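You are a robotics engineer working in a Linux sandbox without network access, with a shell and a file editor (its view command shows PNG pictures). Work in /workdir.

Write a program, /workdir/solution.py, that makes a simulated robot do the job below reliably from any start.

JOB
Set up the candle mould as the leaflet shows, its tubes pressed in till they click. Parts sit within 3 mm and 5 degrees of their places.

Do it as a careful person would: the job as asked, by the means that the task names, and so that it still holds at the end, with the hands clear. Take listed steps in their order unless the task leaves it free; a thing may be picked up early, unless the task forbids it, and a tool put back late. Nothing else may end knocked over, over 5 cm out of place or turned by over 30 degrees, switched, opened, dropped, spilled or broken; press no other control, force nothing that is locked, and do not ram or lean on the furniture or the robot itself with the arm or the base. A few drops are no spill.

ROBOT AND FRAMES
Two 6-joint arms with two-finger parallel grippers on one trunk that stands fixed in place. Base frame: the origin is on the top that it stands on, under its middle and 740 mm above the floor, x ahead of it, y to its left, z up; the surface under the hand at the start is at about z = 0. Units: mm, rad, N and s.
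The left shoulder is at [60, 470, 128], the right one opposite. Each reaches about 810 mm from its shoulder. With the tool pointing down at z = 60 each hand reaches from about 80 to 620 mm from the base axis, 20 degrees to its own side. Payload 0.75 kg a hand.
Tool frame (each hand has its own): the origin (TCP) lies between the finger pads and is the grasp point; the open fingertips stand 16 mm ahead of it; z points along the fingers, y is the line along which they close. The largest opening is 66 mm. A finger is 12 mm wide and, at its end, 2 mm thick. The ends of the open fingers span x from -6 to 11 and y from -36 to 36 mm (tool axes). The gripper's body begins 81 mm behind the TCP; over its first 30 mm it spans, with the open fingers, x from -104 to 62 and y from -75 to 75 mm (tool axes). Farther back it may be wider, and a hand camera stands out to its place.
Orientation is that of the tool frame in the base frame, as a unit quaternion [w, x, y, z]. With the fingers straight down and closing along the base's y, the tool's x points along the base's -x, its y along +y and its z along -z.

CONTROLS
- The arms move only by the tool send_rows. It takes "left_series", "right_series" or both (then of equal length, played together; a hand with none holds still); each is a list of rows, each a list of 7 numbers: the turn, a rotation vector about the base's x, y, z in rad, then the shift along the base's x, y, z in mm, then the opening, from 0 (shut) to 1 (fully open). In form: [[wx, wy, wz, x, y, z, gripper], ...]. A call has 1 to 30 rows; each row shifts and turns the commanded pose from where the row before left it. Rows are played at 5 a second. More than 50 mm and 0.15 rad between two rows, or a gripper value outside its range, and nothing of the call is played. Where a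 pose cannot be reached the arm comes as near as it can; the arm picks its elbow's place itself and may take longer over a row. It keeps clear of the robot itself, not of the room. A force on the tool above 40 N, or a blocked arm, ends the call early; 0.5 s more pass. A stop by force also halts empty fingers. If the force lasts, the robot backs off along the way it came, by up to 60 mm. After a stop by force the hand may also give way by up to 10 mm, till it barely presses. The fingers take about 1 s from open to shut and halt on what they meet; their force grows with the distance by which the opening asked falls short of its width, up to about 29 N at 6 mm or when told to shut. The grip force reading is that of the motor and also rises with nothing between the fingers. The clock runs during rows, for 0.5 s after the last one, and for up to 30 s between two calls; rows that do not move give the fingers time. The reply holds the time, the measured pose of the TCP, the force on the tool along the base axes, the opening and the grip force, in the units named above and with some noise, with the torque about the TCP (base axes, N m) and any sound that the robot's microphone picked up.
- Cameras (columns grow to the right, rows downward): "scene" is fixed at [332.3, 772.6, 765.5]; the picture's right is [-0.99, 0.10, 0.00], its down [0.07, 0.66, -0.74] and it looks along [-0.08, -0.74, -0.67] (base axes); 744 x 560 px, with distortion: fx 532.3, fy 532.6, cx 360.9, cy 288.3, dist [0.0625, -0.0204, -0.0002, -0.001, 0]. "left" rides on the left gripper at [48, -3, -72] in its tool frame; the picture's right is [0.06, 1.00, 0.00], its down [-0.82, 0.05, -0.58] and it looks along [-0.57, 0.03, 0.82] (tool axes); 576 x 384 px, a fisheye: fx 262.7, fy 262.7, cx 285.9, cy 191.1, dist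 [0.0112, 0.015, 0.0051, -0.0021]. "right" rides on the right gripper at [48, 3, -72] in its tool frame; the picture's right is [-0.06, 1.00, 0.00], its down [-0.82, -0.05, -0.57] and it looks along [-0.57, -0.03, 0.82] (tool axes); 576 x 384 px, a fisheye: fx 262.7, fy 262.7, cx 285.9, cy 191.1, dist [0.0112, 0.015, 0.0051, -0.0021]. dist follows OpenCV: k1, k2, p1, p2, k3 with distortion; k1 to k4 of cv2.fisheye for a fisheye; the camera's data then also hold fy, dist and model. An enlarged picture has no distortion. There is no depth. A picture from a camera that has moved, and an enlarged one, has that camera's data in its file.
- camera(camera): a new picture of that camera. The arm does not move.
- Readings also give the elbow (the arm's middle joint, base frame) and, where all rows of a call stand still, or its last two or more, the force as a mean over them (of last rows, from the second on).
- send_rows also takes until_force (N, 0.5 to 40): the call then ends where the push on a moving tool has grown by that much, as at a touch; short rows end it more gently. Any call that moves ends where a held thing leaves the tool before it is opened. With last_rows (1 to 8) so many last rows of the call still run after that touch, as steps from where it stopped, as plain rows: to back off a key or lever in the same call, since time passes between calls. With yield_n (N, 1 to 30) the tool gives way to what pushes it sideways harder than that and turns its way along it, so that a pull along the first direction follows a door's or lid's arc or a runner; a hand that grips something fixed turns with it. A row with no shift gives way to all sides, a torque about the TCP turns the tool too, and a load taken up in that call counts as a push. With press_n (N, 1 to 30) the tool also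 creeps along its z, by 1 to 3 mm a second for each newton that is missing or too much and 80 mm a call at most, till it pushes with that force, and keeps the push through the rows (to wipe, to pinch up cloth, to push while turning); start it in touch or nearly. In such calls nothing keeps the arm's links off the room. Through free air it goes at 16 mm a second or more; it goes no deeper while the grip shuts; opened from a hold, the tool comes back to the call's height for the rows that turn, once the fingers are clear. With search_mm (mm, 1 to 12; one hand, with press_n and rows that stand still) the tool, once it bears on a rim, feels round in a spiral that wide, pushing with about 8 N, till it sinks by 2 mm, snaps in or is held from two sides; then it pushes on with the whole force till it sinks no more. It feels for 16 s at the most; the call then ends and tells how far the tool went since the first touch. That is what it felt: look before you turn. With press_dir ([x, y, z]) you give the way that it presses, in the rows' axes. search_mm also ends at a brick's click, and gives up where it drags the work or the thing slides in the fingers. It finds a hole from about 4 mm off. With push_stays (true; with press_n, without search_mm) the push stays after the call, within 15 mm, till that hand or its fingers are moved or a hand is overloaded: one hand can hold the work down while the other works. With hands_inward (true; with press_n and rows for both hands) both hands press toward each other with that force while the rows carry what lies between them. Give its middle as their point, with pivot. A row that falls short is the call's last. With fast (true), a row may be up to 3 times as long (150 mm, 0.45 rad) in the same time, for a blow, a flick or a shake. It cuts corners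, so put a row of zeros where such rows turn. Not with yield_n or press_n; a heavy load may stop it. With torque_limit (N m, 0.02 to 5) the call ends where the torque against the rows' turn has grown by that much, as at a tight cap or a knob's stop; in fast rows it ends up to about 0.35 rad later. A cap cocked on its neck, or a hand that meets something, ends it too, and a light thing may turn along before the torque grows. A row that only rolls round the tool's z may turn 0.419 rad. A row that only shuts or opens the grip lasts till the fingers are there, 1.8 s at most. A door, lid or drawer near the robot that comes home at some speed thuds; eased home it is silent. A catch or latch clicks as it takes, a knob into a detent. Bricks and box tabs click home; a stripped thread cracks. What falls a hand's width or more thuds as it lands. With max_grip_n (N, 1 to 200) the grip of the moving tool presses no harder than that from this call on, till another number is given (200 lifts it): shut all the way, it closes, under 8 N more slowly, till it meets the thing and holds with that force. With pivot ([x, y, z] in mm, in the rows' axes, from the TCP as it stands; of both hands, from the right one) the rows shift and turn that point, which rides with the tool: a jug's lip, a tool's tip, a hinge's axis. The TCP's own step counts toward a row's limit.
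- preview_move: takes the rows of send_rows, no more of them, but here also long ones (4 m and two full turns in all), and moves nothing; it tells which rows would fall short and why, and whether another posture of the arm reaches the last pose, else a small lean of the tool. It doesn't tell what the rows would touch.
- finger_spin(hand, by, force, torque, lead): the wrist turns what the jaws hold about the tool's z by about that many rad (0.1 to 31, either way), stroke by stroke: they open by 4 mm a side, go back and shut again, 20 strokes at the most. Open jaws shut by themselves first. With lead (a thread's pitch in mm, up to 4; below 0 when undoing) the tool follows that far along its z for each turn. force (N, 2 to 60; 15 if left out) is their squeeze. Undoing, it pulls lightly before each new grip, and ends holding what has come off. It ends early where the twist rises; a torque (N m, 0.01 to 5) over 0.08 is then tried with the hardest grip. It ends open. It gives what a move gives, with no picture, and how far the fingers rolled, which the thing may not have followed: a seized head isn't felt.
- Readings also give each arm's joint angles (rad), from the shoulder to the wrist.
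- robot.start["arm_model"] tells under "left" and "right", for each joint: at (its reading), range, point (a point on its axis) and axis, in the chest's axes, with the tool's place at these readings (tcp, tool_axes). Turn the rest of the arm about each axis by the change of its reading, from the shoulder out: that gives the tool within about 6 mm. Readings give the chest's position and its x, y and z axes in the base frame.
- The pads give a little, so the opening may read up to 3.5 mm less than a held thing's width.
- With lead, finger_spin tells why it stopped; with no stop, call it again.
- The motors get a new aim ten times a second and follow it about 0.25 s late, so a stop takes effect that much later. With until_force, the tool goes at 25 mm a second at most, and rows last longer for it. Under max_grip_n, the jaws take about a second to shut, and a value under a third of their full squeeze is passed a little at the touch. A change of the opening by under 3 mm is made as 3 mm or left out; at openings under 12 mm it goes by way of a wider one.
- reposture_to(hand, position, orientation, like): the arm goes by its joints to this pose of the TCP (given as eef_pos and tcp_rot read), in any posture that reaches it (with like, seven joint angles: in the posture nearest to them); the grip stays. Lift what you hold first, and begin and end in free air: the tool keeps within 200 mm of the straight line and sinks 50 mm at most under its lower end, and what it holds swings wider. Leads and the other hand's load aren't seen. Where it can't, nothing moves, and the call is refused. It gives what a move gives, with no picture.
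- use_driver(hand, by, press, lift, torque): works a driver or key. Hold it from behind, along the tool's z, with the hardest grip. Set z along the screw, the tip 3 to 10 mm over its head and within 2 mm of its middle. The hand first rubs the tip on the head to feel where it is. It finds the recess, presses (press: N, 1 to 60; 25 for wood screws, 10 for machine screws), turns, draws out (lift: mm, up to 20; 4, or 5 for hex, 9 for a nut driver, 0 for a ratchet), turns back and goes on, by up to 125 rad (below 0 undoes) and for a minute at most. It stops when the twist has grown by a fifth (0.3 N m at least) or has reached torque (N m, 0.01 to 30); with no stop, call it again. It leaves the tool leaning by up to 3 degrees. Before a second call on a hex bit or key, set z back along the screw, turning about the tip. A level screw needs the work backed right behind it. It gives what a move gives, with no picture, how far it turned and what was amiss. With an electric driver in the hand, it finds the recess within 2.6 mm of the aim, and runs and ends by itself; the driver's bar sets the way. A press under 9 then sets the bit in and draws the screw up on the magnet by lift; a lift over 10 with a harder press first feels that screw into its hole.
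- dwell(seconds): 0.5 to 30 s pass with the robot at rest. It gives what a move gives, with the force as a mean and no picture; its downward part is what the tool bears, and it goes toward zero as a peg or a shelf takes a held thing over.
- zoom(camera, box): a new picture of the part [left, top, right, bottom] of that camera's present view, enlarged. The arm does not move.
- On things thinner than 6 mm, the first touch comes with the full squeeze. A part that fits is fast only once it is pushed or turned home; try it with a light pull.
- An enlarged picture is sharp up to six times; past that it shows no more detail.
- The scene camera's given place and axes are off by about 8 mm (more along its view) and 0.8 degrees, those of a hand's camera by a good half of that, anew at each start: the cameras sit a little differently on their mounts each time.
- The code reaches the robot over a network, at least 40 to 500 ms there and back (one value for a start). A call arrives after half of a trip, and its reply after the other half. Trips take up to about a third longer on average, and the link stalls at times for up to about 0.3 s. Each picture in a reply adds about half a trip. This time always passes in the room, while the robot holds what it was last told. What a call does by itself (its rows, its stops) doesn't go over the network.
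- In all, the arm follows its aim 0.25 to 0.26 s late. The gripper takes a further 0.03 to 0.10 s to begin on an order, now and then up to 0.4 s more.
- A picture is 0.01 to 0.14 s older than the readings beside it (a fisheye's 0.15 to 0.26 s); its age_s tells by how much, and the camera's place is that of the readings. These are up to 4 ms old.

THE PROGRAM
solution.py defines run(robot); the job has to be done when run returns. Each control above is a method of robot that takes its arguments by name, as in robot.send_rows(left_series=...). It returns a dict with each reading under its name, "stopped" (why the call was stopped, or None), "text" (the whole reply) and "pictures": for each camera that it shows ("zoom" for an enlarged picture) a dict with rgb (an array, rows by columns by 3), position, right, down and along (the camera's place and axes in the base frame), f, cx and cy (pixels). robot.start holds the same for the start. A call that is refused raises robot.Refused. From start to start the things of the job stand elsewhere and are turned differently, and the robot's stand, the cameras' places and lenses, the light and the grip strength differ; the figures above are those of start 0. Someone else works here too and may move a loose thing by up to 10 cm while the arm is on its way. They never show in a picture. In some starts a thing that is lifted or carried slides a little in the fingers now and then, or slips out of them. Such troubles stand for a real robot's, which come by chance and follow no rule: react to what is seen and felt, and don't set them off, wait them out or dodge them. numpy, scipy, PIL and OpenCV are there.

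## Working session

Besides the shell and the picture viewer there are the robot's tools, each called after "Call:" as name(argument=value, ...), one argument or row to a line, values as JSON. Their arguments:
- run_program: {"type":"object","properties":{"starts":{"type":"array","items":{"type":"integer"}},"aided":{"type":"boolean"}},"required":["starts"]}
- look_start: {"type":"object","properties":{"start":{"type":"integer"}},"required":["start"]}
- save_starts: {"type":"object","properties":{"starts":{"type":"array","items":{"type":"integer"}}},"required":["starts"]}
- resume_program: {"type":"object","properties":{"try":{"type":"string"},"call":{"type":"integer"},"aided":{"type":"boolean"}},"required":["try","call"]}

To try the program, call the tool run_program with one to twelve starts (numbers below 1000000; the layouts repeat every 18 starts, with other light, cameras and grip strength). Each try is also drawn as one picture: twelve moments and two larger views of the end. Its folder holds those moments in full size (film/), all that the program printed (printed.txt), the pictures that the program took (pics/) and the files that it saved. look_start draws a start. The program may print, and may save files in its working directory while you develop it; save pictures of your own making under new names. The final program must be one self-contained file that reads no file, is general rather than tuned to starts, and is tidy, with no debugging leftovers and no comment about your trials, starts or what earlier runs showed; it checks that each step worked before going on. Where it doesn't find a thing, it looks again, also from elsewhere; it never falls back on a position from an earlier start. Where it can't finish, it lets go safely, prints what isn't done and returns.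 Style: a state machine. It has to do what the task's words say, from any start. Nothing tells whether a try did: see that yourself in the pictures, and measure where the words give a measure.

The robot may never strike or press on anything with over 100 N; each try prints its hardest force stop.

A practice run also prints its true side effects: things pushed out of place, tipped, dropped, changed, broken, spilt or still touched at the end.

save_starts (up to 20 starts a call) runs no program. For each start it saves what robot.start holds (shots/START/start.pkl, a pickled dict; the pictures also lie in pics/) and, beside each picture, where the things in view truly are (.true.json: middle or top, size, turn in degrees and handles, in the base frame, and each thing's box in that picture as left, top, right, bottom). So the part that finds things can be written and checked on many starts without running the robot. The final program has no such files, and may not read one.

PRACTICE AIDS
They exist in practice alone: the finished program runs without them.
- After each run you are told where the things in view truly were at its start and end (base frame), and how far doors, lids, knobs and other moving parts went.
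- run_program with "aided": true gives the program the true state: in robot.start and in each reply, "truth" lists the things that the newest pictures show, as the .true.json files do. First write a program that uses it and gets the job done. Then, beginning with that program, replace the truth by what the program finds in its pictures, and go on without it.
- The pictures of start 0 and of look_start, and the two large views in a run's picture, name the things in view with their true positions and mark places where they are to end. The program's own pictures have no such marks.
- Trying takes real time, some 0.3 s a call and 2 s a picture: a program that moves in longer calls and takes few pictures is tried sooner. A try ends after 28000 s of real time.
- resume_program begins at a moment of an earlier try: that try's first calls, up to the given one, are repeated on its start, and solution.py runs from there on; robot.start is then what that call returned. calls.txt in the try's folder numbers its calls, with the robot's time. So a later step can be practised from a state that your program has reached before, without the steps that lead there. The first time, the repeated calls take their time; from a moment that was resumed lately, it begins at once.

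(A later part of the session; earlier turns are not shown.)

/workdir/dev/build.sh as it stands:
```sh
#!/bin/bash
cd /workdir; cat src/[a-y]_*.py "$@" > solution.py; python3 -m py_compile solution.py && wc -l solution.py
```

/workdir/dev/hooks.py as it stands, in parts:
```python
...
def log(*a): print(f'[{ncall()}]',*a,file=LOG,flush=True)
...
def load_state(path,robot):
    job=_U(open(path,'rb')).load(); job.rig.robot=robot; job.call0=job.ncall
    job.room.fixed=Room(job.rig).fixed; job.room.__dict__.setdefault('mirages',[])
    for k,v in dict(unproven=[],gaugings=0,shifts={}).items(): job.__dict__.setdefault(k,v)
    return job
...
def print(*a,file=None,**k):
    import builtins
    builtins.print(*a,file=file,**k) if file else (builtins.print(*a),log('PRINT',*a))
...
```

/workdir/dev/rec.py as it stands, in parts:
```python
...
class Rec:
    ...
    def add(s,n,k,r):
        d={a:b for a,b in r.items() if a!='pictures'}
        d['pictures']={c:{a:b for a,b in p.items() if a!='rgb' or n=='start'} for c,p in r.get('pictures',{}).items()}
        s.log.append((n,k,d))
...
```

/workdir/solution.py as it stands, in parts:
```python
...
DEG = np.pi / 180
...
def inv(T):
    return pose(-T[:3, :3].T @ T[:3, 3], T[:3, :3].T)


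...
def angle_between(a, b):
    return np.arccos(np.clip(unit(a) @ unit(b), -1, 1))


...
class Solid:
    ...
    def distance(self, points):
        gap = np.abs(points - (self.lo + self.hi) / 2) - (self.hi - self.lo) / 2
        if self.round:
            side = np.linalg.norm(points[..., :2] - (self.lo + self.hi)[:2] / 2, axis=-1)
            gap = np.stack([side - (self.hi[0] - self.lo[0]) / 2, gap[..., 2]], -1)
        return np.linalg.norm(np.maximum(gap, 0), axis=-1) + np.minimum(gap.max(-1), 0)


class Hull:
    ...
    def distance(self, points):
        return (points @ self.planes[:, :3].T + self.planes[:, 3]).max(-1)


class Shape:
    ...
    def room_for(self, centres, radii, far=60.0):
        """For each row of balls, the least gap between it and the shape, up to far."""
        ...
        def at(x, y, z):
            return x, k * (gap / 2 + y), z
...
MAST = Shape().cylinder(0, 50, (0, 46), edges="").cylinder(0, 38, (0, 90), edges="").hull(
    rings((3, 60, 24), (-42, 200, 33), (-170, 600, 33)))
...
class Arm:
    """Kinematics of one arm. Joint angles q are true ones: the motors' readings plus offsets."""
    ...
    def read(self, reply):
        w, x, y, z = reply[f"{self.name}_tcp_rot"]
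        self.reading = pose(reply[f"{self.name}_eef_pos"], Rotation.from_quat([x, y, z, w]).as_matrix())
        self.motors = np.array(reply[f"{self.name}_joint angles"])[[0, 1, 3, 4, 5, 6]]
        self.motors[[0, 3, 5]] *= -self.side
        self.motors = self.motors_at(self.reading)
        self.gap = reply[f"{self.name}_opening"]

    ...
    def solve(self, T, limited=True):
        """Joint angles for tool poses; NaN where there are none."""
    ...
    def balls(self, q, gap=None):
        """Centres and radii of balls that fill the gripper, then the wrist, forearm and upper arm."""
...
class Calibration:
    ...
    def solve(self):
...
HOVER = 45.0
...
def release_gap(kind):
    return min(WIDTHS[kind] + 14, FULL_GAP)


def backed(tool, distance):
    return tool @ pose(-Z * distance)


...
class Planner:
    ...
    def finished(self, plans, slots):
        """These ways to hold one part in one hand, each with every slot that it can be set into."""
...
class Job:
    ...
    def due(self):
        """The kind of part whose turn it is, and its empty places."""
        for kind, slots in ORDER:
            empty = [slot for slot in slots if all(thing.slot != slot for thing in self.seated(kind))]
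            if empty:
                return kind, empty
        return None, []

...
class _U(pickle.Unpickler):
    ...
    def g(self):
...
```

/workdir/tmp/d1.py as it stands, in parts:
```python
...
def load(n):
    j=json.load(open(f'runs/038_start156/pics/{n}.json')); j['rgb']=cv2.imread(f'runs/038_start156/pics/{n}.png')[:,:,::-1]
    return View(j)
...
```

Call:
run_program(
  starts=[221,222,223,224,225,226,227,228,229,230],
)

```text
start 221: the program ran to its end; ended at 877 s after 454 calls; force stops 0; side effects: none; picture: runs/046_start221/film.png
truly, at the start (base frame, mm): pouring pan middle [492.0, -353.0, 13.0], turned 157.0 degrees; wick bar middle [391.0, -218.0, 9.0], turned 167.0 degrees; wick pin middle [359.0, 306.0, 79.0], turned -67.0 degrees; wick pin middle [383.0, 251.0, 79.0], turned -67.0 degrees; wick pin middle [407.0, 196.0, 79.0], turned -67.0 degrees; mould tube middle [325.0, 101.0, 14.0], turned -83.0 degrees; mould tube middle [164.0, -2.0, 14.0], turned -53.0 degrees; mould tube middle [185.0, 186.0, 14.0], turned 163.0 degrees; tube block middle [280.0, 220.0, 11.0], turned -90.0 degrees; pin block middle [381.0, 251.0, 25.0], turned -67.0 degrees; leaflet middle [667.0, -29.0, 133.0], turned -77.0 degrees
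truly, at the end (base frame, mm): pouring pan middle [310.0, -51.0, 147.0], turned 90.0 degrees; wick bar middle [310.0, -52.0, 158.0], turned 90.0 degrees; wick pin middle [310.0, 9.0, 111.0], turned -48.0 degrees; wick pin middle [310.0, -51.0, 111.0], turned -166.0 degrees; wick pin middle [310.0, -111.0, 111.0], turned -115.0 degrees; mould tube middle [310.0, 10.0, 80.0], turned 165.0 degrees; mould tube middle [310.0, -110.0, 80.0], turned 165.0 degrees; mould tube middle [310.0, -50.0, 80.0], turned 91.0 degrees; pin block middle [382.0, 251.0, 25.0], turned -67.0 degrees; tube block middle [280.0, 220.0, 11.0], turned -90.0 degrees
The candle mould is set up.

start 222: the program ran to its end; ended at 1076 s after 492 calls; force stops 0; side effects: none; picture: runs/046_start222/film.png
truly, at the start (base frame, mm): pouring pan middle [152.0, -255.0, 13.0], turned -11.0 degrees; wick bar middle [334.0, -180.0, 9.0], turned 130.0 degrees; wick pin middle [424.0, 238.0, 79.0], turned -81.0 degrees; wick pin middle [434.0, 179.0, 79.0], turned -81.0 degrees; wick pin middle [443.0, 120.0, 79.0], turned -81.0 degrees; mould tube middle [246.0, 104.0, 60.0], turned 52.0 degrees; mould tube middle [214.0, 35.0, 14.0], turned -35.0 degrees; mould tube middle [214.0, -71.0, 14.0], turned -3.0 degrees; pin block middle [432.0, 179.0, 25.0], turned -81.0 degrees; tube block middle [280.0, 320.0, 11.0], turned -90.0 degrees; leaflet middle [669.0, 21.0, 133.0], turned -85.0 degrees
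truly, at the end (base frame, mm): pouring pan middle [310.0, 50.0, 147.0], turned -91.0 degrees; wick bar middle [309.0, 50.0, 158.0], turned 89.0 degrees; wick pin middle [309.0, 51.0, 111.0], turned -46.0 degrees; wick pin middle [310.0, 110.0, 111.0], turned -27.0 degrees; wick pin middle [309.0, -10.0, 111.0], turned -81.0 degrees; mould tube middle [310.0, 50.0, 80.0], turned -17.0 degrees; mould tube middle [310.0, 110.0, 80.0], turned -4.0 degrees; mould tube middle [310.0, -10.0, 80.0], turned -60.0 degrees; tube block middle [280.0, 320.0, 11.0], turned -90.0 degrees; pin block middle [432.0, 180.0, 25.0], turned -81.0 degrees
carry: stopped in row 10 (right hand): the held thing left the tool; the commanded pose is now the measured one
carry: stopped in row 7 (right hand): the held thing left the tool; the commanded pose is now the measured one
The candle mould is set up.

start 223: the program ran to its end; ended at 841 s after 444 calls; force stops 0; side effects: none; picture: runs/046_start223/film.png
truly, at the start (base frame, mm): pouring pan middle [183.0, -248.0, 13.0], turned -74.0 degrees; wick bar middle [156.0, 9.0, 9.0], turned -23.0 degrees; wick pin middle [509.0, 315.0, 79.0], turned -113.0 degrees; wick pin middle [485.0, 260.0, 79.0], turned -113.0 degrees; wick pin middle [462.0, 205.0, 79.0], turned -113.0 degrees; mould tube middle [369.0, 496.0, 14.0], turned 141.0 degrees; mould tube middle [300.0, 187.0, 14.0], turned 94.0 degrees; mould tube middle [129.0, 315.0, 14.0], turned -52.0 degrees; tube block middle [280.0, 320.0, 11.0], turned -90.0 degrees; pin block middle [484.0, 261.0, 25.0], turned -113.0 degrees; leaflet middle [693.0, -52.0, 133.0], turned -95.0 degrees
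truly, at the end (base frame, mm): pouring pan middle [311.0, 49.0, 147.0], turned 90.0 degrees; wick bar middle [311.0, 49.0, 158.0], turned -90.0 degrees; wick pin middle [312.0, 49.0, 111.0], turned -120.0 degrees; wick pin middle [311.0, 110.0, 111.0], turned -101.0 degrees; wick pin middle [310.0, -11.0, 111.0], turned -3.0 degrees; mould tube middle [310.0, 50.0, 80.0], turned -19.0 degrees; mould tube middle [310.0, -10.0, 80.0], turned -45.0 degrees; mould tube middle [310.0, 110.0, 80.0], turned -10.0 degrees; tube block middle [280.0, 320.0, 11.0], turned -90.0 degrees; pin block middle [485.0, 262.0, 25.0], turned -113.0 degrees
The candle mould is set up.

start 224: the program ran to its end; ended at 883 s after 446 calls; force stops 0; side effects: none; picture: runs/046_start224/film.png
truly, at the start (base frame, mm): pouring pan middle [332.0, -290.0, 13.0], turned 103.0 degrees; wick bar middle [122.0, -112.0, 9.0], turned -113.0 degrees; wick pin middle [359.0, 254.0, 79.0], turned -91.0 degrees; wick pin middle [358.0, 194.0, 79.0], turned -91.0 degrees; wick pin middle [358.0, 134.0, 79.0], turned -91.0 degrees; mould tube middle [181.0, 41.0, 14.0], turned -122.0 degrees; mould tube middle [468.0, 40.0, 14.0], turned -91.0 degrees; mould tube middle [481.0, 272.0, 14.0], turned -129.0 degrees; pin block middle [357.0, 195.0, 25.0], turned -91.0 degrees; tube block middle [280.0, 220.0, 11.0], turned -90.0 degrees; leaflet middle [677.0, 26.0, 133.0], turned -92.0 degrees
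truly, at the end (base frame, mm): pouring pan middle [310.0, -49.0, 147.0], turned 91.0 degrees; wick bar middle [310.0, -49.0, 158.0], turned 91.0 degrees; wick pin middle [310.0, -49.0, 111.0], turned -61.0 degrees; wick pin middle [310.0, 11.0, 111.0], turned -45.0 degrees; wick pin middle [310.0, -109.0, 111.0], turned -39.0 degrees; mould tube middle [310.0, 10.0, 80.0], turned 56.0 degrees; mould tube middle [310.0, -110.0, 80.0], turned -28.0 degrees; mould tube middle [310.0, -50.0, 80.0], turned 92.0 degrees; tube block middle [280.0, 220.0, 11.0], turned -90.0 degrees; pin block middle [357.0, 194.0, 25.0], turned -91.0 degrees
The candle mould is set up.

start 225: the program ran to its end; ended at 857 s after 430 calls; force stops 0; side effects: none; picture: runs/046_start225/film.png
truly, at the start (base frame, mm): pouring pan middle [165.0, -116.0, 13.0], turned 78.0 degrees; wick bar middle [303.0, -361.0, 9.0], turned 17.0 degrees; wick pin middle [522.0, 175.0, 79.0], turned -118.0 degrees; wick pin middle [494.0, 122.0, 79.0], turned -118.0 degrees; wick pin middle [465.0, 69.0, 79.0], turned -118.0 degrees; mould tube middle [160.0, 140.0, 14.0], turned 169.0 degrees; mould tube middle [231.0, 47.0, 14.0], turned -50.0 degrees; mould tube middle [369.0, 174.0, 14.0], turned 163.0 degrees; tube block middle [280.0, 220.0, 11.0], turned -90.0 degrees; pin block middle [493.0, 123.0, 25.0], turned -118.0 degrees; leaflet middle [711.0, -124.0, 133.0], turned -91.0 degrees
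truly, at the end (base frame, mm): pouring pan middle [310.0, -50.0, 147.0], turned -89.0 degrees; wick bar middle [310.0, -50.0, 158.0], turned -89.0 degrees; wick pin middle [310.0, 10.0, 111.0], turned 165.0 degrees; wick pin middle [310.0, -51.0, 111.0], turned 156.0 degrees; wick pin middle [311.0, -110.0, 111.0], turned -105.0 degrees; mould tube middle [310.0, 10.0, 80.0], turned -15.0 degrees; mould tube middle [310.0, -110.0, 80.0], turned 180.0 degrees; mould tube middle [310.0, -50.0, 80.0], turned 0.0 degrees; tube block middle [280.0, 220.0, 11.0], turned -90.0 degrees
carry: stopped in row 5 (right hand): the held thing left the tool; the commanded pose is now the measured one
The candle mould is set up.

start 226: the program ran to its end; ended at 925 s after 447 calls; force stops 0; side effects: none; picture: runs/046_start226/film.png
truly, at the start (base frame, mm): pouring pan middle [47.0, -281.0, 13.0], turned -1.0 degrees; wick bar middle [343.0, -187.0, 9.0], turned 110.0 degrees; wick pin middle [296.0, 208.0, 79.0], turned -79.0 degrees; wick pin middle [308.0, 149.0, 79.0], turned -79.0 degrees; wick pin middle [320.0, 90.0, 79.0], turned -79.0 degrees; mould tube middle [66.0, 152.0, 14.0], turned 167.0 degrees; mould tube middle [180.0, 339.0, 14.0], turned -118.0 degrees; mould tube middle [311.0, -21.0, 14.0], turned -157.0 degrees; pin block middle [306.0, 149.0, 25.0], turned -79.0 degrees; leaflet middle [543.0, -115.0, 133.0], turned -91.0 degrees; tube block middle [180.0, 220.0, 11.0], turned -90.0 degrees
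truly, at the end (base frame, mm): pouring pan middle [211.0, -50.0, 147.0], turned 90.0 degrees; wick bar middle [210.0, -50.0, 158.0], turned 90.0 degrees; wick pin middle [210.0, 10.0, 111.0], turned -176.0 degrees; wick pin middle [210.0, -50.0, 111.0], turned -95.0 degrees; wick pin middle [210.0, -110.0, 111.0], turned -101.0 degrees; mould tube middle [210.0, 10.0, 80.0], turned 43.0 degrees; mould tube middle [210.0, -110.0, 80.0], turned 93.0 degrees; mould tube middle [210.0, -50.0, 80.0], turned 30.0 degrees; tube block middle [180.0, 220.0, 11.0], turned -90.0 degrees; pin block middle [305.0, 150.0, 25.0], turned -79.0 degrees
The candle mould is set up.

start 227: the program ran to its end; ended at 1015 s after 447 calls; force stops 0; side effects: none; picture: runs/046_start227/film.png
truly, at the start (base frame, mm): pouring pan middle [271.0, -362.0, 13.0], turned 150.0 degrees; wick bar middle [409.0, -190.0, 9.0], turned 62.0 degrees; wick pin middle [316.0, 352.0, 79.0], turned -79.0 degrees; wick pin middle [328.0, 293.0, 79.0], turned -79.0 degrees; wick pin middle [339.0, 234.0, 79.0], turned -79.0 degrees; mould tube middle [401.0, 8.0, 14.0], turned -105.0 degrees; mould tube middle [223.0, 121.0, 60.0], turned 147.0 degrees; mould tube middle [448.0, 142.0, 14.0], turned 154.0 degrees; pin block middle [327.0, 294.0, 25.0], turned -79.0 degrees; tube block middle [230.0, 270.0, 11.0], turned -90.0 degrees; leaflet middle [662.0, -68.0, 133.0], turned -90.0 degrees
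truly, at the end (base frame, mm): pouring pan middle [260.0, -1.0, 147.0], turned 90.0 degrees; wick bar middle [259.0, 0.0, 158.0], turned 90.0 degrees; wick pin middle [259.0, 59.0, 111.0], turned -73.0 degrees; wick pin middle [260.0, -1.0, 111.0], turned -39.0 degrees; wick pin middle [259.0, -60.0, 111.0], turned -98.0 degrees; mould tube middle [260.0, -60.0, 80.0], turned -166.0 degrees; mould tube middle [260.0, 0.0, 80.0], turned 62.0 degrees; mould tube middle [260.0, 60.0, 80.0], turned 45.0 degrees; pin block middle [326.0, 294.0, 25.0], turned -79.0 degrees; tube block middle [230.0, 270.0, 11.0], turned -90.0 degrees
set_in: the pin does not go in
The candle mould is set up.

start 228: the program ran to its end; ended at 859 s after 430 calls; force stops 0; side effects: none; picture: runs/046_start228/film.png
truly, at the start (base frame, mm): pouring pan middle [161.0, -269.0, 13.0], turned -110.0 degrees; wick bar middle [365.0, -290.0, 9.0], turned 147.0 degrees; wick pin middle [401.0, 259.0, 79.0], turned -90.0 degrees; wick pin middle [401.0, 199.0, 79.0], turned -90.0 degrees; wick pin middle [401.0, 139.0, 79.0], turned -90.0 degrees; mould tube middle [329.0, 270.0, 14.0], turned -178.0 degrees; mould tube middle [478.0, 258.0, 14.0], turned 144.0 degrees; mould tube middle [118.0, 41.0, 14.0], turned 3.0 degrees; pin block middle [400.0, 200.0, 25.0], turned -90.0 degrees; tube block middle [280.0, 220.0, 11.0], turned -90.0 degrees; leaflet middle [658.0, 0.0, 133.0], turned -93.0 degrees
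truly, at the end (base frame, mm): pouring pan middle [310.0, -49.0, 147.0], turned 90.0 degrees; wick bar middle [310.0, -49.0, 158.0], turned -90.0 degrees; wick pin middle [311.0, -49.0, 111.0], turned -61.0 degrees; wick pin middle [310.0, 10.0, 111.0], turned -61.0 degrees; wick pin middle [310.0, -109.0, 111.0], turned -99.0 degrees; mould tube middle [310.0, 10.0, 80.0], turned -20.0 degrees; mould tube middle [310.0, -50.0, 80.0], turned 0.0 degrees; mould tube middle [310.0, -110.0, 80.0], turned -180.0 degrees; tube block middle [280.0, 220.0, 11.0], turned -90.0 degrees; pin block middle [398.0, 200.0, 25.0], turned -89.0 degrees
take: the bar is not under the hand
The candle mould is set up.

start 229: the program ran to its end; ended at 681 s after 345 calls; force stops 0; side effects: none; picture: runs/046_start229/film.png
truly, at the start (base frame, mm): pouring pan middle [125.0, -220.0, 13.0], turned -66.0 degrees; wick bar middle [366.0, -288.0, 9.0], turned -148.0 degrees; wick pin middle [370.0, 214.0, 79.0], turned -79.0 degrees; wick pin middle [381.0, 155.0, 79.0], turned -79.0 degrees; wick pin middle [392.0, 97.0, 79.0], turned -79.0 degrees; mould tube middle [510.0, 137.0, 14.0], turned -176.0 degrees; mould tube middle [117.0, 122.0, 14.0], turned 163.0 degrees; mould tube middle [375.0, 377.0, 14.0], turned 35.0 degrees; pin block middle [380.0, 156.0, 25.0], turned -79.0 degrees; tube block middle [280.0, 220.0, 11.0], turned -90.0 degrees; leaflet middle [671.0, -56.0, 133.0], turned -85.0 degrees
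truly, at the end (base frame, mm): pouring pan middle [310.0, -50.0, 147.0], turned 90.0 degrees; wick bar middle [310.0, -50.0, 158.0], turned 91.0 degrees; wick pin middle [310.0, -50.0, 111.0], turned -44.0 degrees; wick pin middle [309.0, 10.0, 111.0], turned -40.0 degrees; wick pin middle [310.0, -110.0, 111.0], turned -108.0 degrees; mould tube middle [310.0, -110.0, 80.0], turned 61.0 degrees; mould tube middle [310.0, -50.0, 80.0], turned 91.0 degrees; mould tube middle [310.0, 10.0, 80.0], turned 72.0 degrees; tube block middle [280.0, 220.0, 11.0], turned -90.0 degrees; pin block middle [378.0, 157.0, 25.0], turned -79.0 degrees
The candle mould is set up.

start 230: the program ran to its end; ended at 423 s after 196 calls; force stops 0; side effects: none; picture: runs/046_start230/film.png
truly, at the start (base frame, mm): pouring pan middle [161.0, -279.0, 13.0], turned -80.0 degrees; wick bar middle [359.0, -273.0, 9.0], turned 130.0 degrees; wick pin middle [383.0, 310.0, 79.0], turned -54.0 degrees; wick pin middle [418.0, 262.0, 79.0], turned -54.0 degrees; wick pin middle [453.0, 213.0, 79.0], turned -54.0 degrees; mould tube middle [418.0, 133.0, 14.0], turned 81.0 degrees; mould tube middle [186.0, 29.0, 14.0], turned -12.0 degrees; mould tube middle [243.0, 161.0, 14.0], turned 90.0 degrees; pin block middle [417.0, 261.0, 25.0], turned -54.0 degrees; tube block middle [230.0, 270.0, 11.0], turned -90.0 degrees; leaflet middle [632.0, -113.0, 133.0], turned -81.0 degrees
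truly, at the end (base frame, mm): pouring pan middle [161.0, -279.0, 13.0], turned -80.0 degrees; wick bar middle [359.0, -273.0, 9.0], turned 130.0 degrees; wick pin middle [383.0, 310.0, 79.0], turned -54.0 degrees; wick pin middle [418.0, 262.0, 79.0], turned -54.0 degrees; wick pin middle [453.0, 213.0, 79.0], turned -54.0 degrees; mould tube middle [260.0, 60.0, 80.0], turned 167.0 degrees; mould tube middle [260.0, -60.0, 80.0], turned -180.0 degrees; mould tube middle [260.0, 0.0, 80.0], turned -148.0 degrees; pin block middle [417.0, 261.0, 25.0], turned -54.0 degrees; tube block middle [230.0, 270.0, 11.0], turned -90.0 degrees
take: the tube has been moved
release: the arm falls short of a pose
recover: the arm falls short of a pose
recover: the arm falls short of a pose
recover: the arm falls short of a pose
recover: the arm falls short of a pose
recover: the arm falls short of a pose
recover: the arm falls short of a pose
recover: the arm falls short of a pose
recover: the arm falls short of a pose
recover: the arm falls short of a pose
recover: the arm falls short of a pose
Not done: 1 pan(s) not set in, 1 bar(s) not set in, 3 pin(s) not set in, the pins not measured to be in their places
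```

```bash
cd /workdir; tail -62 runs/046_start230/out.txt | cut -c1-170; python3 - <<'EOF'
import pickle,numpy as np
np.set_printoptions(precision=2,suppress=True,linewidth=170)
L=pickle.load(open('runs/046_start230/log.pkl','rb'))
for i,(n,k,r) in enumerate(L):
    if i>=176 and n=='send_rows':
        side=[a for a in k if a.endswith('series')][0]; h=side.split('_')[0]; rows=np.array(k[side])
        print(i,h,len(rows),'sum',rows[:,:6].sum(0),'pos',r[h+'_eef_pos'],'q',r[h+'_joint angles'],'F',r[h+'_wrist_force'])
        if r['stopped'] or 'reach' in r['text']: print('     ',r['stopped'],[l[:420] for l in r['text'].split('\n') if 'reach' in l or 'short' in l])
EOF
```

```text
[152] >> choose 346s c2 
[155]    fit72 <genexpr> tube 0.33 n213 m0.17 [ 0.   0.  -0.3 -8.5 -0.4  0.2]
[155]    fit73 <genexpr> tube 0.51 n207 m0.23 [ -0.   -0.   -0.2 -10.2   0.    0.3]
[155]    fit74 <genexpr> tube 0.63 n213 m0.36 [-0.  -0.  -0.3 -6.  -0.4  0.8]
[155]    fit75 <genexpr> tube 0.61 n209 m0.33 [-0.  -0.  -0.2 -1.9  0.1 -0.7]
[155]    fit76 <genexpr> tube 0.83 n211 m0.51 [ 0.   0.  -0.2  4.2 -0.3  3.1]
[155]    fit77 <genexpr> tube 0.61 n209 m0.36 [-0.   0.  -0.2  3.4  0.1  2.6]
[155]    fit78 <genexpr> tube 0.45 n209 m0.23 [ 0.  -0.  -0.2  9.8 -0.3  0.4]
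[155]    fit79 <genexpr> tube 0.34 n213 m0.19 [-0.   0.  -0.2  4.   0.2  1.4]
[155]    fit80 <genexpr> tube 0.31 n205 m0.17 [ 0.   0.  -0.2  3.3 -0.2  1.1]
[155]    fit81 <genexpr> tube 0.26 n217 m0.15 [-0.   0.  -0.3  4.8  0.3  1. ]
[155] >> take 351s c2 ('left', 'tube', array([454., 450.,  18.]), 0.0, np.float64(15.2), np.float64(45.9))
[160]    fit82 measure tube 0.92 n236 m0.60 [ 0.  -0.1  0.1  0.4 -0.  -2.5]
[162]    fit83 measure tube 0.94 n231 m0.62 [ 0.   0.   0.  -0.1 -0.2  0. ]
[163]    settle 2.6 -> [ 0.3  0.5 -0.9] [ 0.1 -0.  -0. ] 1
[164]    settle 0.6 -> [-0.3  0.4 -0.4] [ 0.2 -0.   0. ] 0
[166] >> carry 373s c2 
[167]    fit84 measure_held tube 0.92 n226 m0.63 [ 0.  -0.  -0.1  0.3  0.1  0. ]
[169] >> set_in 384s c2 
[170]    fit85 measure_held tube 0.96 n226 m0.70 [ 0.   0.2 -0.  -0.4  0.  -0.1]
[170]    fit86 measure base 0.72 n188 m0.47 [-0.   0.1  0.3  0.3 -0.6  0.9]
[174]    settle 2.1 -> [ 0.4  0.5 -1.2] [ 0.1 -0.1  0. ] 3
[175]    fit87 measure_held tube 0.96 n226 m0.70 [ 0.   0.  -0.  -0.1  0.   0. ]
[175]    fit88 measure base 0.79 n161 m0.47 [-0.  -0.   0.3  0.4 -0.4 -0.1]
[176]    settle 0.5 -> [-0.1  0.1 -0.5] [-0.   0.1  0.1] 0
[177]    fit89 measure_held tube 0.97 n226 m0.70 [-0.   0.   0.  -0.  -0.1  0. ]
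[177]    fit90 measure base 0.84 n164 m0.49 [-0.1 -0.1  0.3  0.4 -0.5 -0.5]
[177]    lined [-0.1  0.1 -0.  -0.1  0.1 20.6] [0.6, -4.0, -0.6] 25.1 32.6 []
[178]    settle 3.4 -> [-0.6 -1.5  3. ] [-0.  -0.1  0.1] 0
[178]    lowered True [-0.  -0.1  0.1 -0.6 -1.5  3. ] [-0.4, -7.6, 1.4] 25.1 32.7 []
[178] >> press 396s c2 
[179]    push 14 [-0.  -0.5 -0.1 -0.5 -1.4  2.9]  [-1.28, 0.88, 11.57] 25.1 33.2 []
[180]    push 24 [ 0.3 -0.8 -0.5 -0.1 -1.5  2.6]  [-1.74, -1.14, 15.75] 25.1 32.9 []
[181]    HEARD ['heard: snap'] play ['push', 'push', 'press_held', 'press', 'g']
[181]    push 31 [ 0.4 -1.1 -0.6  0.1 -1.6  1.4]  [-1.41, 3.73, 19.29] 25.1 33.3 ['heard: snap']
[182] >> release 404s c3 
[184] PRINT release: the arm falls short of a pose
[184] >> recover 407s c3 
[185] PRINT recover: the arm falls short of a pose
[185] >> recover 408s c3 
[186] PRINT recover: the arm falls short of a pose
[186] >> recover 408s c3 
[187] PRINT recover: the arm falls short of a pose
[187] >> recover 409s c3 
[188] PRINT recover: the arm falls short of a pose
[188] >> recover 410s c3 
[189] PRINT recover: the arm falls short of a pose
[189] >> recover 411s c3 
[190] PRINT recover: the arm falls short of a pose
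[190] >> recover 412s c3 
[191] PRINT recover: the arm falls short of a pose
[191] >> recover 412s c3 
[192] PRINT recover: the arm falls short of a pose
[192] >> recover 413s c3 
[193] PRINT recover: the arm falls short of a pose
[193] >> recover 414s c3 
[194] PRINT recover: the arm falls short of a pose
[194] >> give_up 415s c3 
[194] >> finish 415s c3 
[196] >> report 423s c3 
[196] PRINT Not done: 1 pan(s) not set in, 1 bar(s) not set in, 3 pin(s) not set in, the pins not measured to be in their places
[196] END real 431 cpu 83 MB 230
176 left 4 sum [-0.    0.   -0.   -0.04 -0.23 -8.8 ] pos [245.7, -15.1, 128.9] q [1.573, 0.744, 0.0, 1.234, -1.208, 1.623, -1.126] F [0.6, -4.0, -0.6]
178 left 14 sum [  0.     0.    -0.    -0.05  -0.98 -21.39] pos [244.9, -16.9, 111.0] q [1.574, 0.777, 0.0, 1.236, -1.206, 1.611, -1.091] F [-0.4, -7.6, 1.4]
179 left 8 sum [  0.04   0.01  -0.    -0.86   2.57 -20.4 ] pos [245.0, -16.9, 110.8] q [1.574, 0.778, 0.0, 1.239, -1.213, 1.611, -1.087] F [-1.5, 2.2, 11.1]
180 left 8 sum [ 0.01  0.01 -0.   -0.47  0.98 -7.98] pos [245.3, -17.1, 110.5] q [1.576, 0.778, 0.0, 1.246, -1.222, 1.607, -1.087] F [-1.8, -1.3, 16.2]
181 left 8 sum [ 0.01  0.01 -0.   -0.34  0.77 -5.57] pos [245.5, -17.2, 109.3] q [1.576, 0.78, 0.0, 1.25, -1.227, 1.606, -1.084] F [-2.3, 4.1, 19.8]
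182 left 3 sum [-0.06 -0.05 -0.01  1.51 -5.92 35.42] pos [245.6, -17.1, 109.3] q [1.576, 0.782, 0.0, 1.248, -1.229, 1.609, -1.084] F [0.3, 0.5, -2.9]
183 left 3 sum [0. 0. 0. 0. 0. 0.] pos [245.5, -17.1, 109.4] q [1.576, 0.782, 0.0, 1.246, -1.227, 1.609, -1.087] F [-0.2, 3.3, -2.4]
184 left 8 sum [ -0.    -0.     0.   -41.65  -9.18  14.48] pos [213.4, -26.2, 120.9] q [1.635, 0.799, 0.0, 1.171, -1.206, 1.681, -1.115] F [0.7, 10.5, 1.4]
      None ["left hand out of reach, approached as far as the arm can: row 5 (row 5: the arm would meet the robot's body; short by 9.0 mm and 0.0 rad)"]
185 left 14 sum [ -0.01   0.     0.01 -60.05 -13.    21.06] pos [213.4, -26.3, 120.9] q [1.635, 0.799, 0.0, 1.171, -1.206, 1.681, -1.115] F [1.3, 10.4, 1.2]
      None ["left hand out of reach, approached as far as the arm can: row 1 (row 1: the arm would meet the robot's body; short by 9.0 mm and 0.017 rad)"]
186 left 14 sum [ -0.01   0.     0.01 -60.05 -13.    21.06] pos [213.3, -26.3, 120.9] q [1.635, 0.799, 0.0, 1.171, -1.206, 1.681, -1.115] F [1.1, 9.9, 1.3]
      None ["left hand out of reach, approached as far as the arm can: row 1 (row 1: the arm would meet the robot's body; short by 9.0 mm and 0.017 rad)"]
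187 left 14 sum [ -0.01   0.     0.01 -60.05 -13.    21.06] pos [213.3, -26.4, 120.9] q [1.637, 0.799, 0.0, 1.171, -1.206, 1.681, -1.115] F [1.0, 8.7, 1.9]
      None ["left hand out of reach, approached as far as the arm can: row 1 (row 1: the arm would meet the robot's body; short by 8.0 mm and 0.017 rad)"]
188 left 14 sum [ -0.01   0.     0.01 -60.05 -13.    21.06] pos [213.2, -26.4, 120.9] q [1.637, 0.799, 0.0, 1.169, -1.206, 1.681, -1.115] F [0.8, 9.7, 0.9]
      None ["left hand out of reach, approached as far as the arm can: row 1 (row 1: the arm would meet the robot's body; short by 9.0 mm and 0.017 rad)"]
189 left 14 sum [ -0.01   0.     0.01 -60.05 -13.    21.07] pos [213.2, -26.5, 120.9] q [1.637, 0.801, 0.0, 1.169, -1.206, 1.682, -1.115] F [0.9, 9.1, 1.8]
      None ["left hand out of reach, approached as far as the arm can: row 1 (row 1: the arm would meet the robot's body; short by 9.0 mm and 0.017 rad)"]
190 left 14 sum [ -0.01   0.     0.01 -60.05 -13.    21.07] pos [213.1, -26.5, 120.8] q [1.637, 0.801, 0.0, 1.169, -1.206, 1.682, -1.115] F [0.3, 9.1, 0.9]
      None ["left hand out of reach, approached as far as the arm can: row 1 (row 1: the arm would meet the robot's body; short by 9.0 mm and 0.017 rad)"]
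191 left 14 sum [ -0.01   0.     0.01 -60.05 -13.    21.07] pos [213.1, -26.6, 120.8] q [1.637, 0.801, 0.0, 1.169, -1.206, 1.682, -1.115] F [1.2, 8.6, 1.2]
      None ["left hand out of reach, approached as far as the arm can: row 1 (row 1: the arm would meet the robot's body; short by 8.0 mm and 0.017 rad)"]
192 left 14 sum [ -0.01   0.     0.01 -60.05 -12.99  21.07] pos [213.0, -26.6, 120.8] q [1.637, 0.801, 0.0, 1.169, -1.206, 1.682, -1.115] F [1.2, 7.4, 0.6]
      None ["left hand out of reach, approached as far as the arm can: row 1 (row 1: the arm would meet the robot's body; short by 8.0 mm and 0.017 rad)"]
193 left 14 sum [ -0.01   0.     0.01 -60.05 -12.99  21.07] pos [213.0, -26.7, 120.8] q [1.637, 0.801, 0.0, 1.168, -1.206, 1.682, -1.115] F [1.3, 7.5, 1.3]
      None ["left hand out of reach, approached as far as the arm can: row 1 (row 1: the arm would meet the robot's body; short by 9.0 mm and 0.017 rad)"]
194 left 14 sum [ -0.01   0.     0.01 -60.05 -12.99  21.07] pos [213.0, -26.7, 120.8] q [1.637, 0.801, 0.0, 1.168, -1.206, 1.682, -1.115] F [0.3, 6.6, 0.7]
      None ["left hand out of reach, approached as far as the arm can: row 1 (row 1: the arm would meet the robot's body; short by 9.0 mm and 0.017 rad)"]
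195 left 19 sum [ -1.07   0.19   1.08 191.75 286.28 143.82] pos [403.5, 253.5, 261.5] q [0.862, 0.065, 0.0, 1.515, -0.646, 1.518, -0.534] F [5.6, -7.4, 3.0]
196 left 18 sum [ -0.93  -0.26   1.09 -69.48 198.45  60.6 ] pos [333.0, 454.6, 327.2] q [0.133, -0.578, 0.0, 1.854, -0.108, 1.342, 0.075] F [-1.3, -0.4, -2.1]
```

View /workdir/runs/046_start230/film.png

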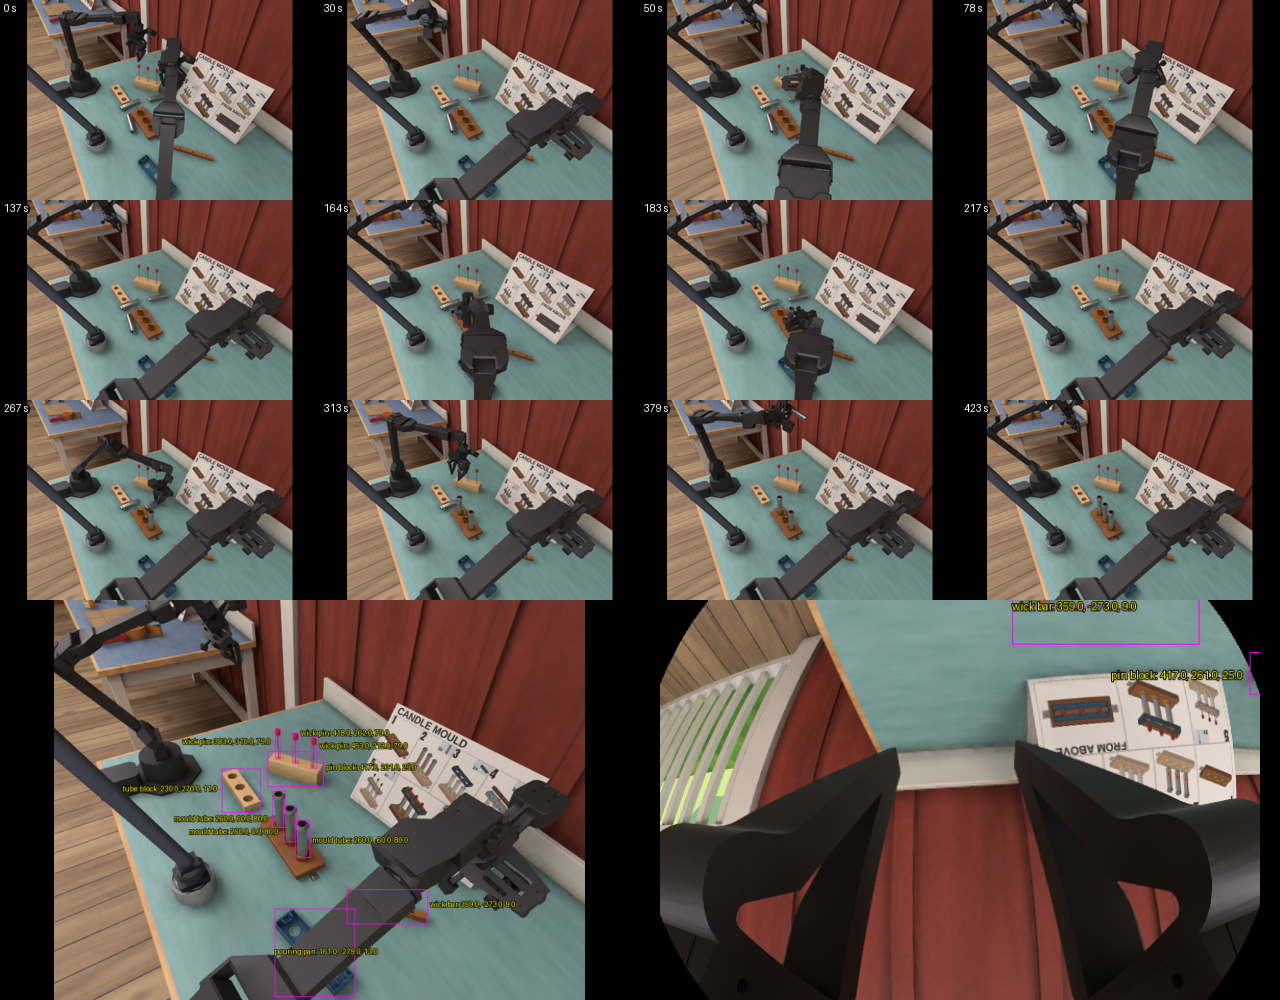

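```bash
cd /workdir; dev/build.sh >/dev/null; cat > tmp/f1.py <<'EOF'
import pickle,glob,sys,os
exec(open('solution.py').read())
np.set_printoptions(precision=1,suppress=True,linewidth=190)
def gaps(arm):
    c,r=arm.balls(arm.motors); c,r=c[:-5],r[:-5]
    d=MAST.distance(c)-r
    return d,c,r
rows=[]
for d in sorted(glob.glob('runs/0[2-4]*_start*/log.pkl')):
    try: L=pickle.load(open(d,'rb'))
    except Exception: continue
    if L[0][2].get('clock',9)>1 or 'arm_model' not in L[0][2]: continue
    try: arms={n:Arm(n,L[0][2]) for n in('left','right')}
    except Exception as e: continue
    for i,(n,k,r) in enumerate(L):
        if n!='send_rows' or 'text' not in r: continue
        h=[a for a in k if a.endswith('series')][0].split('_')[0]; a=arms[h]
        body='body' in r['text']
        if r[h+'_eef_pos'][0]>330 and not body: continue
        a.read(r); g,c,rad=gaps(a); j=g.argmin()
        if g[j]<25 or body: rows.append((d[5:17],i,h,body,g[j],j-len(g),c[j],rad[j],a.motors))
pickle.dump(rows,open('tmp/f1.pkl','wb'))
seen=set()
print('refused')
for x in rows:
    if x[3] and x[0] not in seen: seen.add(x[0]); print(*x[:3],f'{x[4]:.1f}',*x[5:])
print('nearest accepted'); seen=set()
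for x in sorted(rows,key=lambda x:x[4]):
    if not x[3] and (x[0],x[5]) not in seen and len(seen)<26: seen.add((x[0],x[5])); print(*x[:3],f'{x[4]:.1f}',*x[5:])
EOF
timeout 550 python3 tmp/f1.py
```

```text
refused
046_start230 184 left 0.6 -7 [ 28.  -20.5 195.1] 38.0 [-1.6  0.8  1.2  1.2  1.7  1.1]
nearest accepted
045_start212 202 left -0.5 -11 [69.  37.9 59. ] 32.0 [-1.7  0.5  1.8  1.5  1.2  0.9]
040_start176 181 left 1.1 -8 [ 15.2  58.8 179.4] 45.0 [-1.7  0.4  1.8  1.5  1.2  1. ]
036_start140 207 left 1.9 -8 [ 14.6  60.1 181.1] 45.0 [-1.7  0.4  1.8  1.5  1.2  1. ]
042_start198 385 left 3.1 -16 [  4.  -23.4 211. ] 18.0 [-1.5  0.5  1.4 -0.9  0.8 -1.7]
040_start180 301 left 3.2 -16 [  3.7 -24.  212. ] 18.0 [-1.5  0.5  1.4 -0.9  0.8 -1.7]
036_start144 346 left 3.4 -16 [  3.6 -24.  213.3] 18.0 [-1.5  0.5  1.4 -0.9  0.8 -1.7]
042_start192 66 right 6.6 -23 [ 52.8 -19.7 106.4] 18.0 [ 1.4  0.4  1.9  0.2  0.4 -0.3]
039_start156 66 right 7.5 -23 [ 54.3 -20.  105.9] 18.0 [ 1.4  0.4  1.9  0.2  0.4 -0.3]
035_start138 66 right 7.8 -23 [ 55.2 -19.7 105.4] 18.0 [ 1.4  0.4  1.9  0.2  0.4 -0.3]
040_start174 65 right 7.8 -23 [ 56.3 -18.5 104.6] 18.0 [ 1.4  0.4  1.9  0.2  0.4 -0.3]
046_start228 67 right 8.3 -23 [ 54.7 -18.8 107.3] 18.0 [ 1.4  0.4  1.9  0.2  0.4 -0.4]
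037_start149 78 right 9.2 -23 [  5.1 -61.3 103.6] 18.0 [ 1.8  0.2  2.1 -0.6  0.7  1.6]
045_start220 117 left 9.4 -16 [64.7 -0.5 96.3] 18.0 [-1.6  0.8  1.   0.4  1.5 -2.1]
041_start184 91 left 9.5 -16 [65.   1.4 95.1] 18.0 [-1.6  0.8  1.1  0.4  1.5 -2.1]
037_start148 117 right 11.5 -16 [ 61.8 -10.1 106.4] 18.0 [ 1.6  0.3  1.9 -0.6  0.9  1.5]
039_start166 102 right 11.9 -16 [ 62.   -9.8 106.7] 18.0 [ 1.6  0.3  1.9 -0.6  0.9  1.5]
040_start177 64 left 11.9 -16 [65.8 16.  93.1] 18.0 [-1.6  0.7  1.2  0.3  1.4 -2.2]
042_start195 60 left 13.5 -16 [67.2 16.5 94.3] 18.0 [-1.5  0.7  1.2  0.3  1.4 -2.2]
036_start141 62 left 13.8 -16 [67.3 16.9 95.1] 18.0 [-1.5  0.7  1.2  0.3  1.5 -2.2]
040_start172 190 left 14.2 -5 [ 25.8  17.1 253.7] 38.0 [-1.6  1.   0.5  0.9  1.7  1.6]
045_start213 64 left 14.3 -16 [68.1 16.3 94.5] 18.0 [-1.5  0.7  1.2  0.3  1.5 -2.2]
046_start221 65 right 15.7 -16 [70.2  9.7 97.5] 18.0 [ 1.5  0.4  1.8 -0.5  0.7  1.2]
039_start167 100 right 16.1 -16 [71.   7.9 96.9] 18.0 [ 1.5  0.4  1.9 -0.5  0.7  1.2]
040_start174 46 right 16.6 -10 [  6.3 -39.3 283.9] 32.0 [ 1.6  0.3  1.3 -0.5  1.2 -2.2]
041_start190 198 left 17.0 -5 [ 29.1  16.5 253.4] 38.0 [-1.6  1.   0.5  0.9  1.7  1.6]
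046_start226 218 left 17.4 -6 [ 25.5 -20.2 263. ] 38.0 [-1.6  1.   0.6  0.9  1.6  1.6]
```

```bash
cd /workdir; grep -n "def distance" -A22 src/b_shape.py; grep -n "def room_for" -A14 src/b_shape.py; for d in runs/046_start*; do echo "== $d"; grep -h "GAUGE\|SHOVE\|Trace\|HEARD.*pop" $d/out.txt | cut -c1-120; done
```

```text
39:    def distance(self, points):
40-        gap = np.abs(points - (self.lo + self.hi) / 2) - (self.hi - self.lo) / 2
41-        if self.round:
42-            side = np.linalg.norm(points[..., :2] - (self.lo + self.hi)[:2] / 2, axis=-1)
43-            gap = np.stack([side - (self.hi[0] - self.lo[0]) / 2, gap[..., 2]], -1)
44-        return np.linalg.norm(np.maximum(gap, 0), axis=-1) + np.minimum(gap.max(-1), 0)
45-
46-
47-class Hull:
48-    """The convex solid around some points."""
49-
50-    def __init__(self, corners):
51-        self.planes = np.unique(ConvexHull(corners).equations.round(6), axis=0)
52-        self.lo, self.hi = np.min(corners, 0), np.max(corners, 0)
53-
54-    def blocks(self, points, eye):
55-        height = points @ self.planes[:, :3].T + self.planes[:, 3] + 0.2
56-        slope = (eye - points) @ self.planes[:, :3].T
57-        meet = -height / np.where(np.abs(slope) < 1e-9, 1e-9, slope)
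58-        enter = np.where(slope < -1e-9, meet, 0).max(1, initial=0)
59-        return np.where(slope < -1e-9, 1, meet).min(1, initial=1) > enter
60-
61:    def distance(self, points):
62-        return (points @ self.planes[:, :3].T + self.planes[:, 3]).max(-1)
63-
64-
65-class Shape:
66-    """A rigid thing: solids that hide and collide, and the edges that a picture shows of it."""
67-
68-    def __init__(self, step=3.0):
69-        self.step, self.solids, self.barrels = step, [], []
70-        self.points, self.tangents = np.zeros((0, 3)), np.zeros((0, 3))
71-
72-    def _edge(self, points, tangents):
73-        self.points = np.vstack([self.points, points])
74-        self.tangents = np.vstack([self.tangents, np.broadcast_to(tangents, points.shape)])
75-        return self
76-
77-    def line(self, *corners):
78-        for a, b in zip(np.array(corners[:-1], float), np.array(corners[1:], float)):
79-            n = max(2, int(np.linalg.norm(b - a) / self.step))
80-            self._edge(a + np.outer((np.arange(n) + 0.5) / n, b - a), unit(b - a))
81-        return self
82-
83-    def circle(self, x, radius, z, count=None):
--
156:    def distance(self, points):
157-        return np.min([solid.distance(points) for solid in self.solids], axis=0)
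158-
159-    def room_for(self, centres, radii, far=60.0):
160-        """For each row of balls, the least gap between it and the shape, up to far."""
161-        middle, reach = self.bounds()
162-        near = np.linalg.norm(centres - middle, axis=-1) - radii < reach + far
163-        gaps = np.full(near.shape, far)
164-        gaps[near] = self.distance(centres[near]) - np.broadcast_to(radii, near.shape)[near]
165-        return np.minimum(gaps.min(-1), far)
159:    def room_for(self, centres, radii, far=60.0):
160-        """For each row of balls, the least gap between it and the shape, up to far."""
161-        middle, reach = self.bounds()
162-        near = np.linalg.norm(centres - middle, axis=-1) - radii < reach + far
163-        gaps = np.full(near.shape, far)
164-        gaps[near] = self.distance(centres[near]) - np.broadcast_to(radii, near.shape)[near]
165-        return np.minimum(gaps.min(-1), far)
== runs/046_start221
[397]    GAUGE left [-103.   -0.  319.] [(-110, 0.2, -1.8), (-50, 1.3, -2.5), (10, 1.0, -2.6)]
[397]    SHOVE right -50 [-1.3  2.5 -0. ] 13.9
[425]    GAUGE right [-98. -66. 311.] [(-110, -0.2, -1.2), (-50, 0.1, -0.8), (10, 0.7, -2.0)]
[425]    SHOVE right 10 [-0.7  2.  -0. ] 24.6
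[452]    GAUGE right [-103.   -0.  319.] [(-110, 0.0, -1.3), (-50, 0.3, -0.9), (10, 0.4, -1.1)]
== runs/046_start222
[471]    GAUGE left [-101.   66.  313.] [(-10, -0.5, 0.4), (50, -0.0, 1.1), (110, 2.1, 1.3)]
[471]    SHOVE left 110 [-2.1 -1.3 -0. ] 4.0
[491]    GAUGE left [-98.  66. 310.] [(-10, -0.5, -0.3), (50, -0.6, 0.5), (110, 0.0, 0.2)]
== runs/046_start223
[442]    GAUGE left [-104.    0.  321.] [(-10, 0.3, -1.6), (50, 1.9, -0.6), (110, 1.2, -0.4)]
== runs/046_start224
[423]    GAUGE right [-98. -65. 311.] [(-110, 2.1, 1.4), (-50, 0.2, 1.2), (10, 0.4, 1.8)]
[423]    SHOVE right -110 [-2.1 -1.4 -0. ] 5.6
[445]    GAUGE right [-98. -65. 313.] [(-110, 0.4, 0.6), (-50, -0.3, 0.9), (10, -0.1, 1.3)]
== runs/046_start225
[429]    GAUGE left [-96.  65. 312.] [(-110, 1.7, 0.2), (-50, -0.2, -0.5), (10, -0.2, -0.3)]
== runs/046_start226
[422]    GAUGE right [-98. -66. 310.] [(-110, 1.3, -0.2), (-50, 2.1, 0.1), (10, 1.4, 0.3)]
[422]    SHOVE right -50 [-2.1 -0.1 -0. ] 4.8
[446]    GAUGE right [-97. -65. 312.] [(-110, 0.3, -0.2), (-50, -0.0, 0.0), (10, 0.5, -0.1)]
== runs/046_start227
[419]    GAUGE left [-97.  64. 310.] []
[421]    GAUGE left [-99. -64. 310.] [(-60, 0.2, -2.2), (0, 0.2, -2.1), (60, -0.4, -1.9)]
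[421]    SHOVE right -60 [-0.2  2.2 -0. ] 7.0
[446]    GAUGE right [-97. -66. 311.] [(-60, -0.5, 0.6), (0, -0.2, -0.7), (60, -0.8, -0.5)]
== runs/046_start228
[406]    GAUGE right [-99. -65. 311.] [(-110, 0.3, 1.5), (-50, 1.8, 2.2), (10, 2.5, 1.9)]
[406]    SHOVE left 10 [-2.5 -1.9 -0. ] 18.1
[429]    GAUGE left [-98.  65. 311.] [(-110, -0.1, 0.5), (-50, 0.9, 1.2), (10, -0.1, 0.6)]
== runs/046_start229
[344]    GAUGE right [-97. -64. 311.] [(-110, 0.0, 0.2), (-50, -0.0, -0.1), (10, -0.3, 0.2)]
== runs/046_start230
```

```bash
cd /workdir; dev/build.sh dev/hooks.py >/dev/null; cp solution.py tmp/old_hooks.py; dev/build.sh > /dev/null; cat > tmp/f2.py <<'EOF'
import sys,os,glob
os.makedirs('/workdir/tmp/w',exist_ok=True); os.chdir('/workdir/tmp/w')
exec(open(sys.argv[1]).read())
import builtins; print=builtins.print
for run in ('046_start230','045_start212','040_start176','036_start140','042_start198','040_start180'):
    d='/workdir/runs/'+run; lines=open(d+'/out.txt').read().split('\n')
    calls=[int(l[1:l.index(']')]) for l in lines if '>> set_in' in l]
    for c in calls:
        J=load_state(f'{d}/state_{c}.pkl',None); p=J.plan
        if p is None or not p.arm.holding: continue
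        a=p.arm; at=p.goal@inv(a.in_hand); tr=np.array([at,backed(at,HOVER/2),backed(at,HOVER)]); q=a.solve(tr)
        g=[MAST.room_for(*[x if k else x[:,:-5] for k,x in enumerate(a.balls(qq,release_gap(p.thing.kind)))][:1],a.balls(qq,release_gap(p.thing.kind))[1][:-5]) for qq in (q,q-a.offset)]
        if min(g[0].min(),g[1].min())<15:
            new=J.planner.finished([replace(p,cost=0,grasp=inv(a.in_hand))],J.due()[1])
            best=min(new,key=lambda x:x.cost) if new else None
            print(run,c,a.name,p.thing.kind,p.slot,'offset deg',(a.offset/DEG).round(1),'mast true',g[0].round(1),'motors',g[1].round(1),'| replanned',None if best is None else (best.slot,round(best.cost,1),round(angle_between((best.goal@inv(a.in_hand))[:3,2],at[:3,2])/DEG)))
EOF
timeout 500 python3 tmp/f2.py /workdir/tmp/old_hooks.py
```

```text
046_start230 169 left tube 0.0 offset deg [ 0.8 -0.1  0.  -2.8  1.7 -1.4] mast true [31.3 17.5  2.5] motors [25.1 11.1 -4. ] | replanned (0.0, np.float64(11.4), 0)
045_start212 189 left tube 0.0 offset deg [ 0.9 -0.3  0.4 -2.9  1.6 -1.4] mast true [26.4 16.4  4.1] motors [19.6 10.5 -1.8] | replanned (0.0, np.float64(8.2), 0)
040_start176 158 left tube 0.0 offset deg [ 1.2 -0.3  0.6 -3.1  1.5 -1.3] mast true [29.4 18.8  9.5] motors [20.7 11.4  2.4] | replanned (0.0, np.float64(8.6), 0)
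036_start140 184 left tube 0.0 offset deg [ 1.1 -0.4  0.4 -3.   1.8 -1.6] mast true [29.6 18.4  9.1] motors [21.  11.4  2.3] | replanned (0.0, np.float64(8.6), 0)
```

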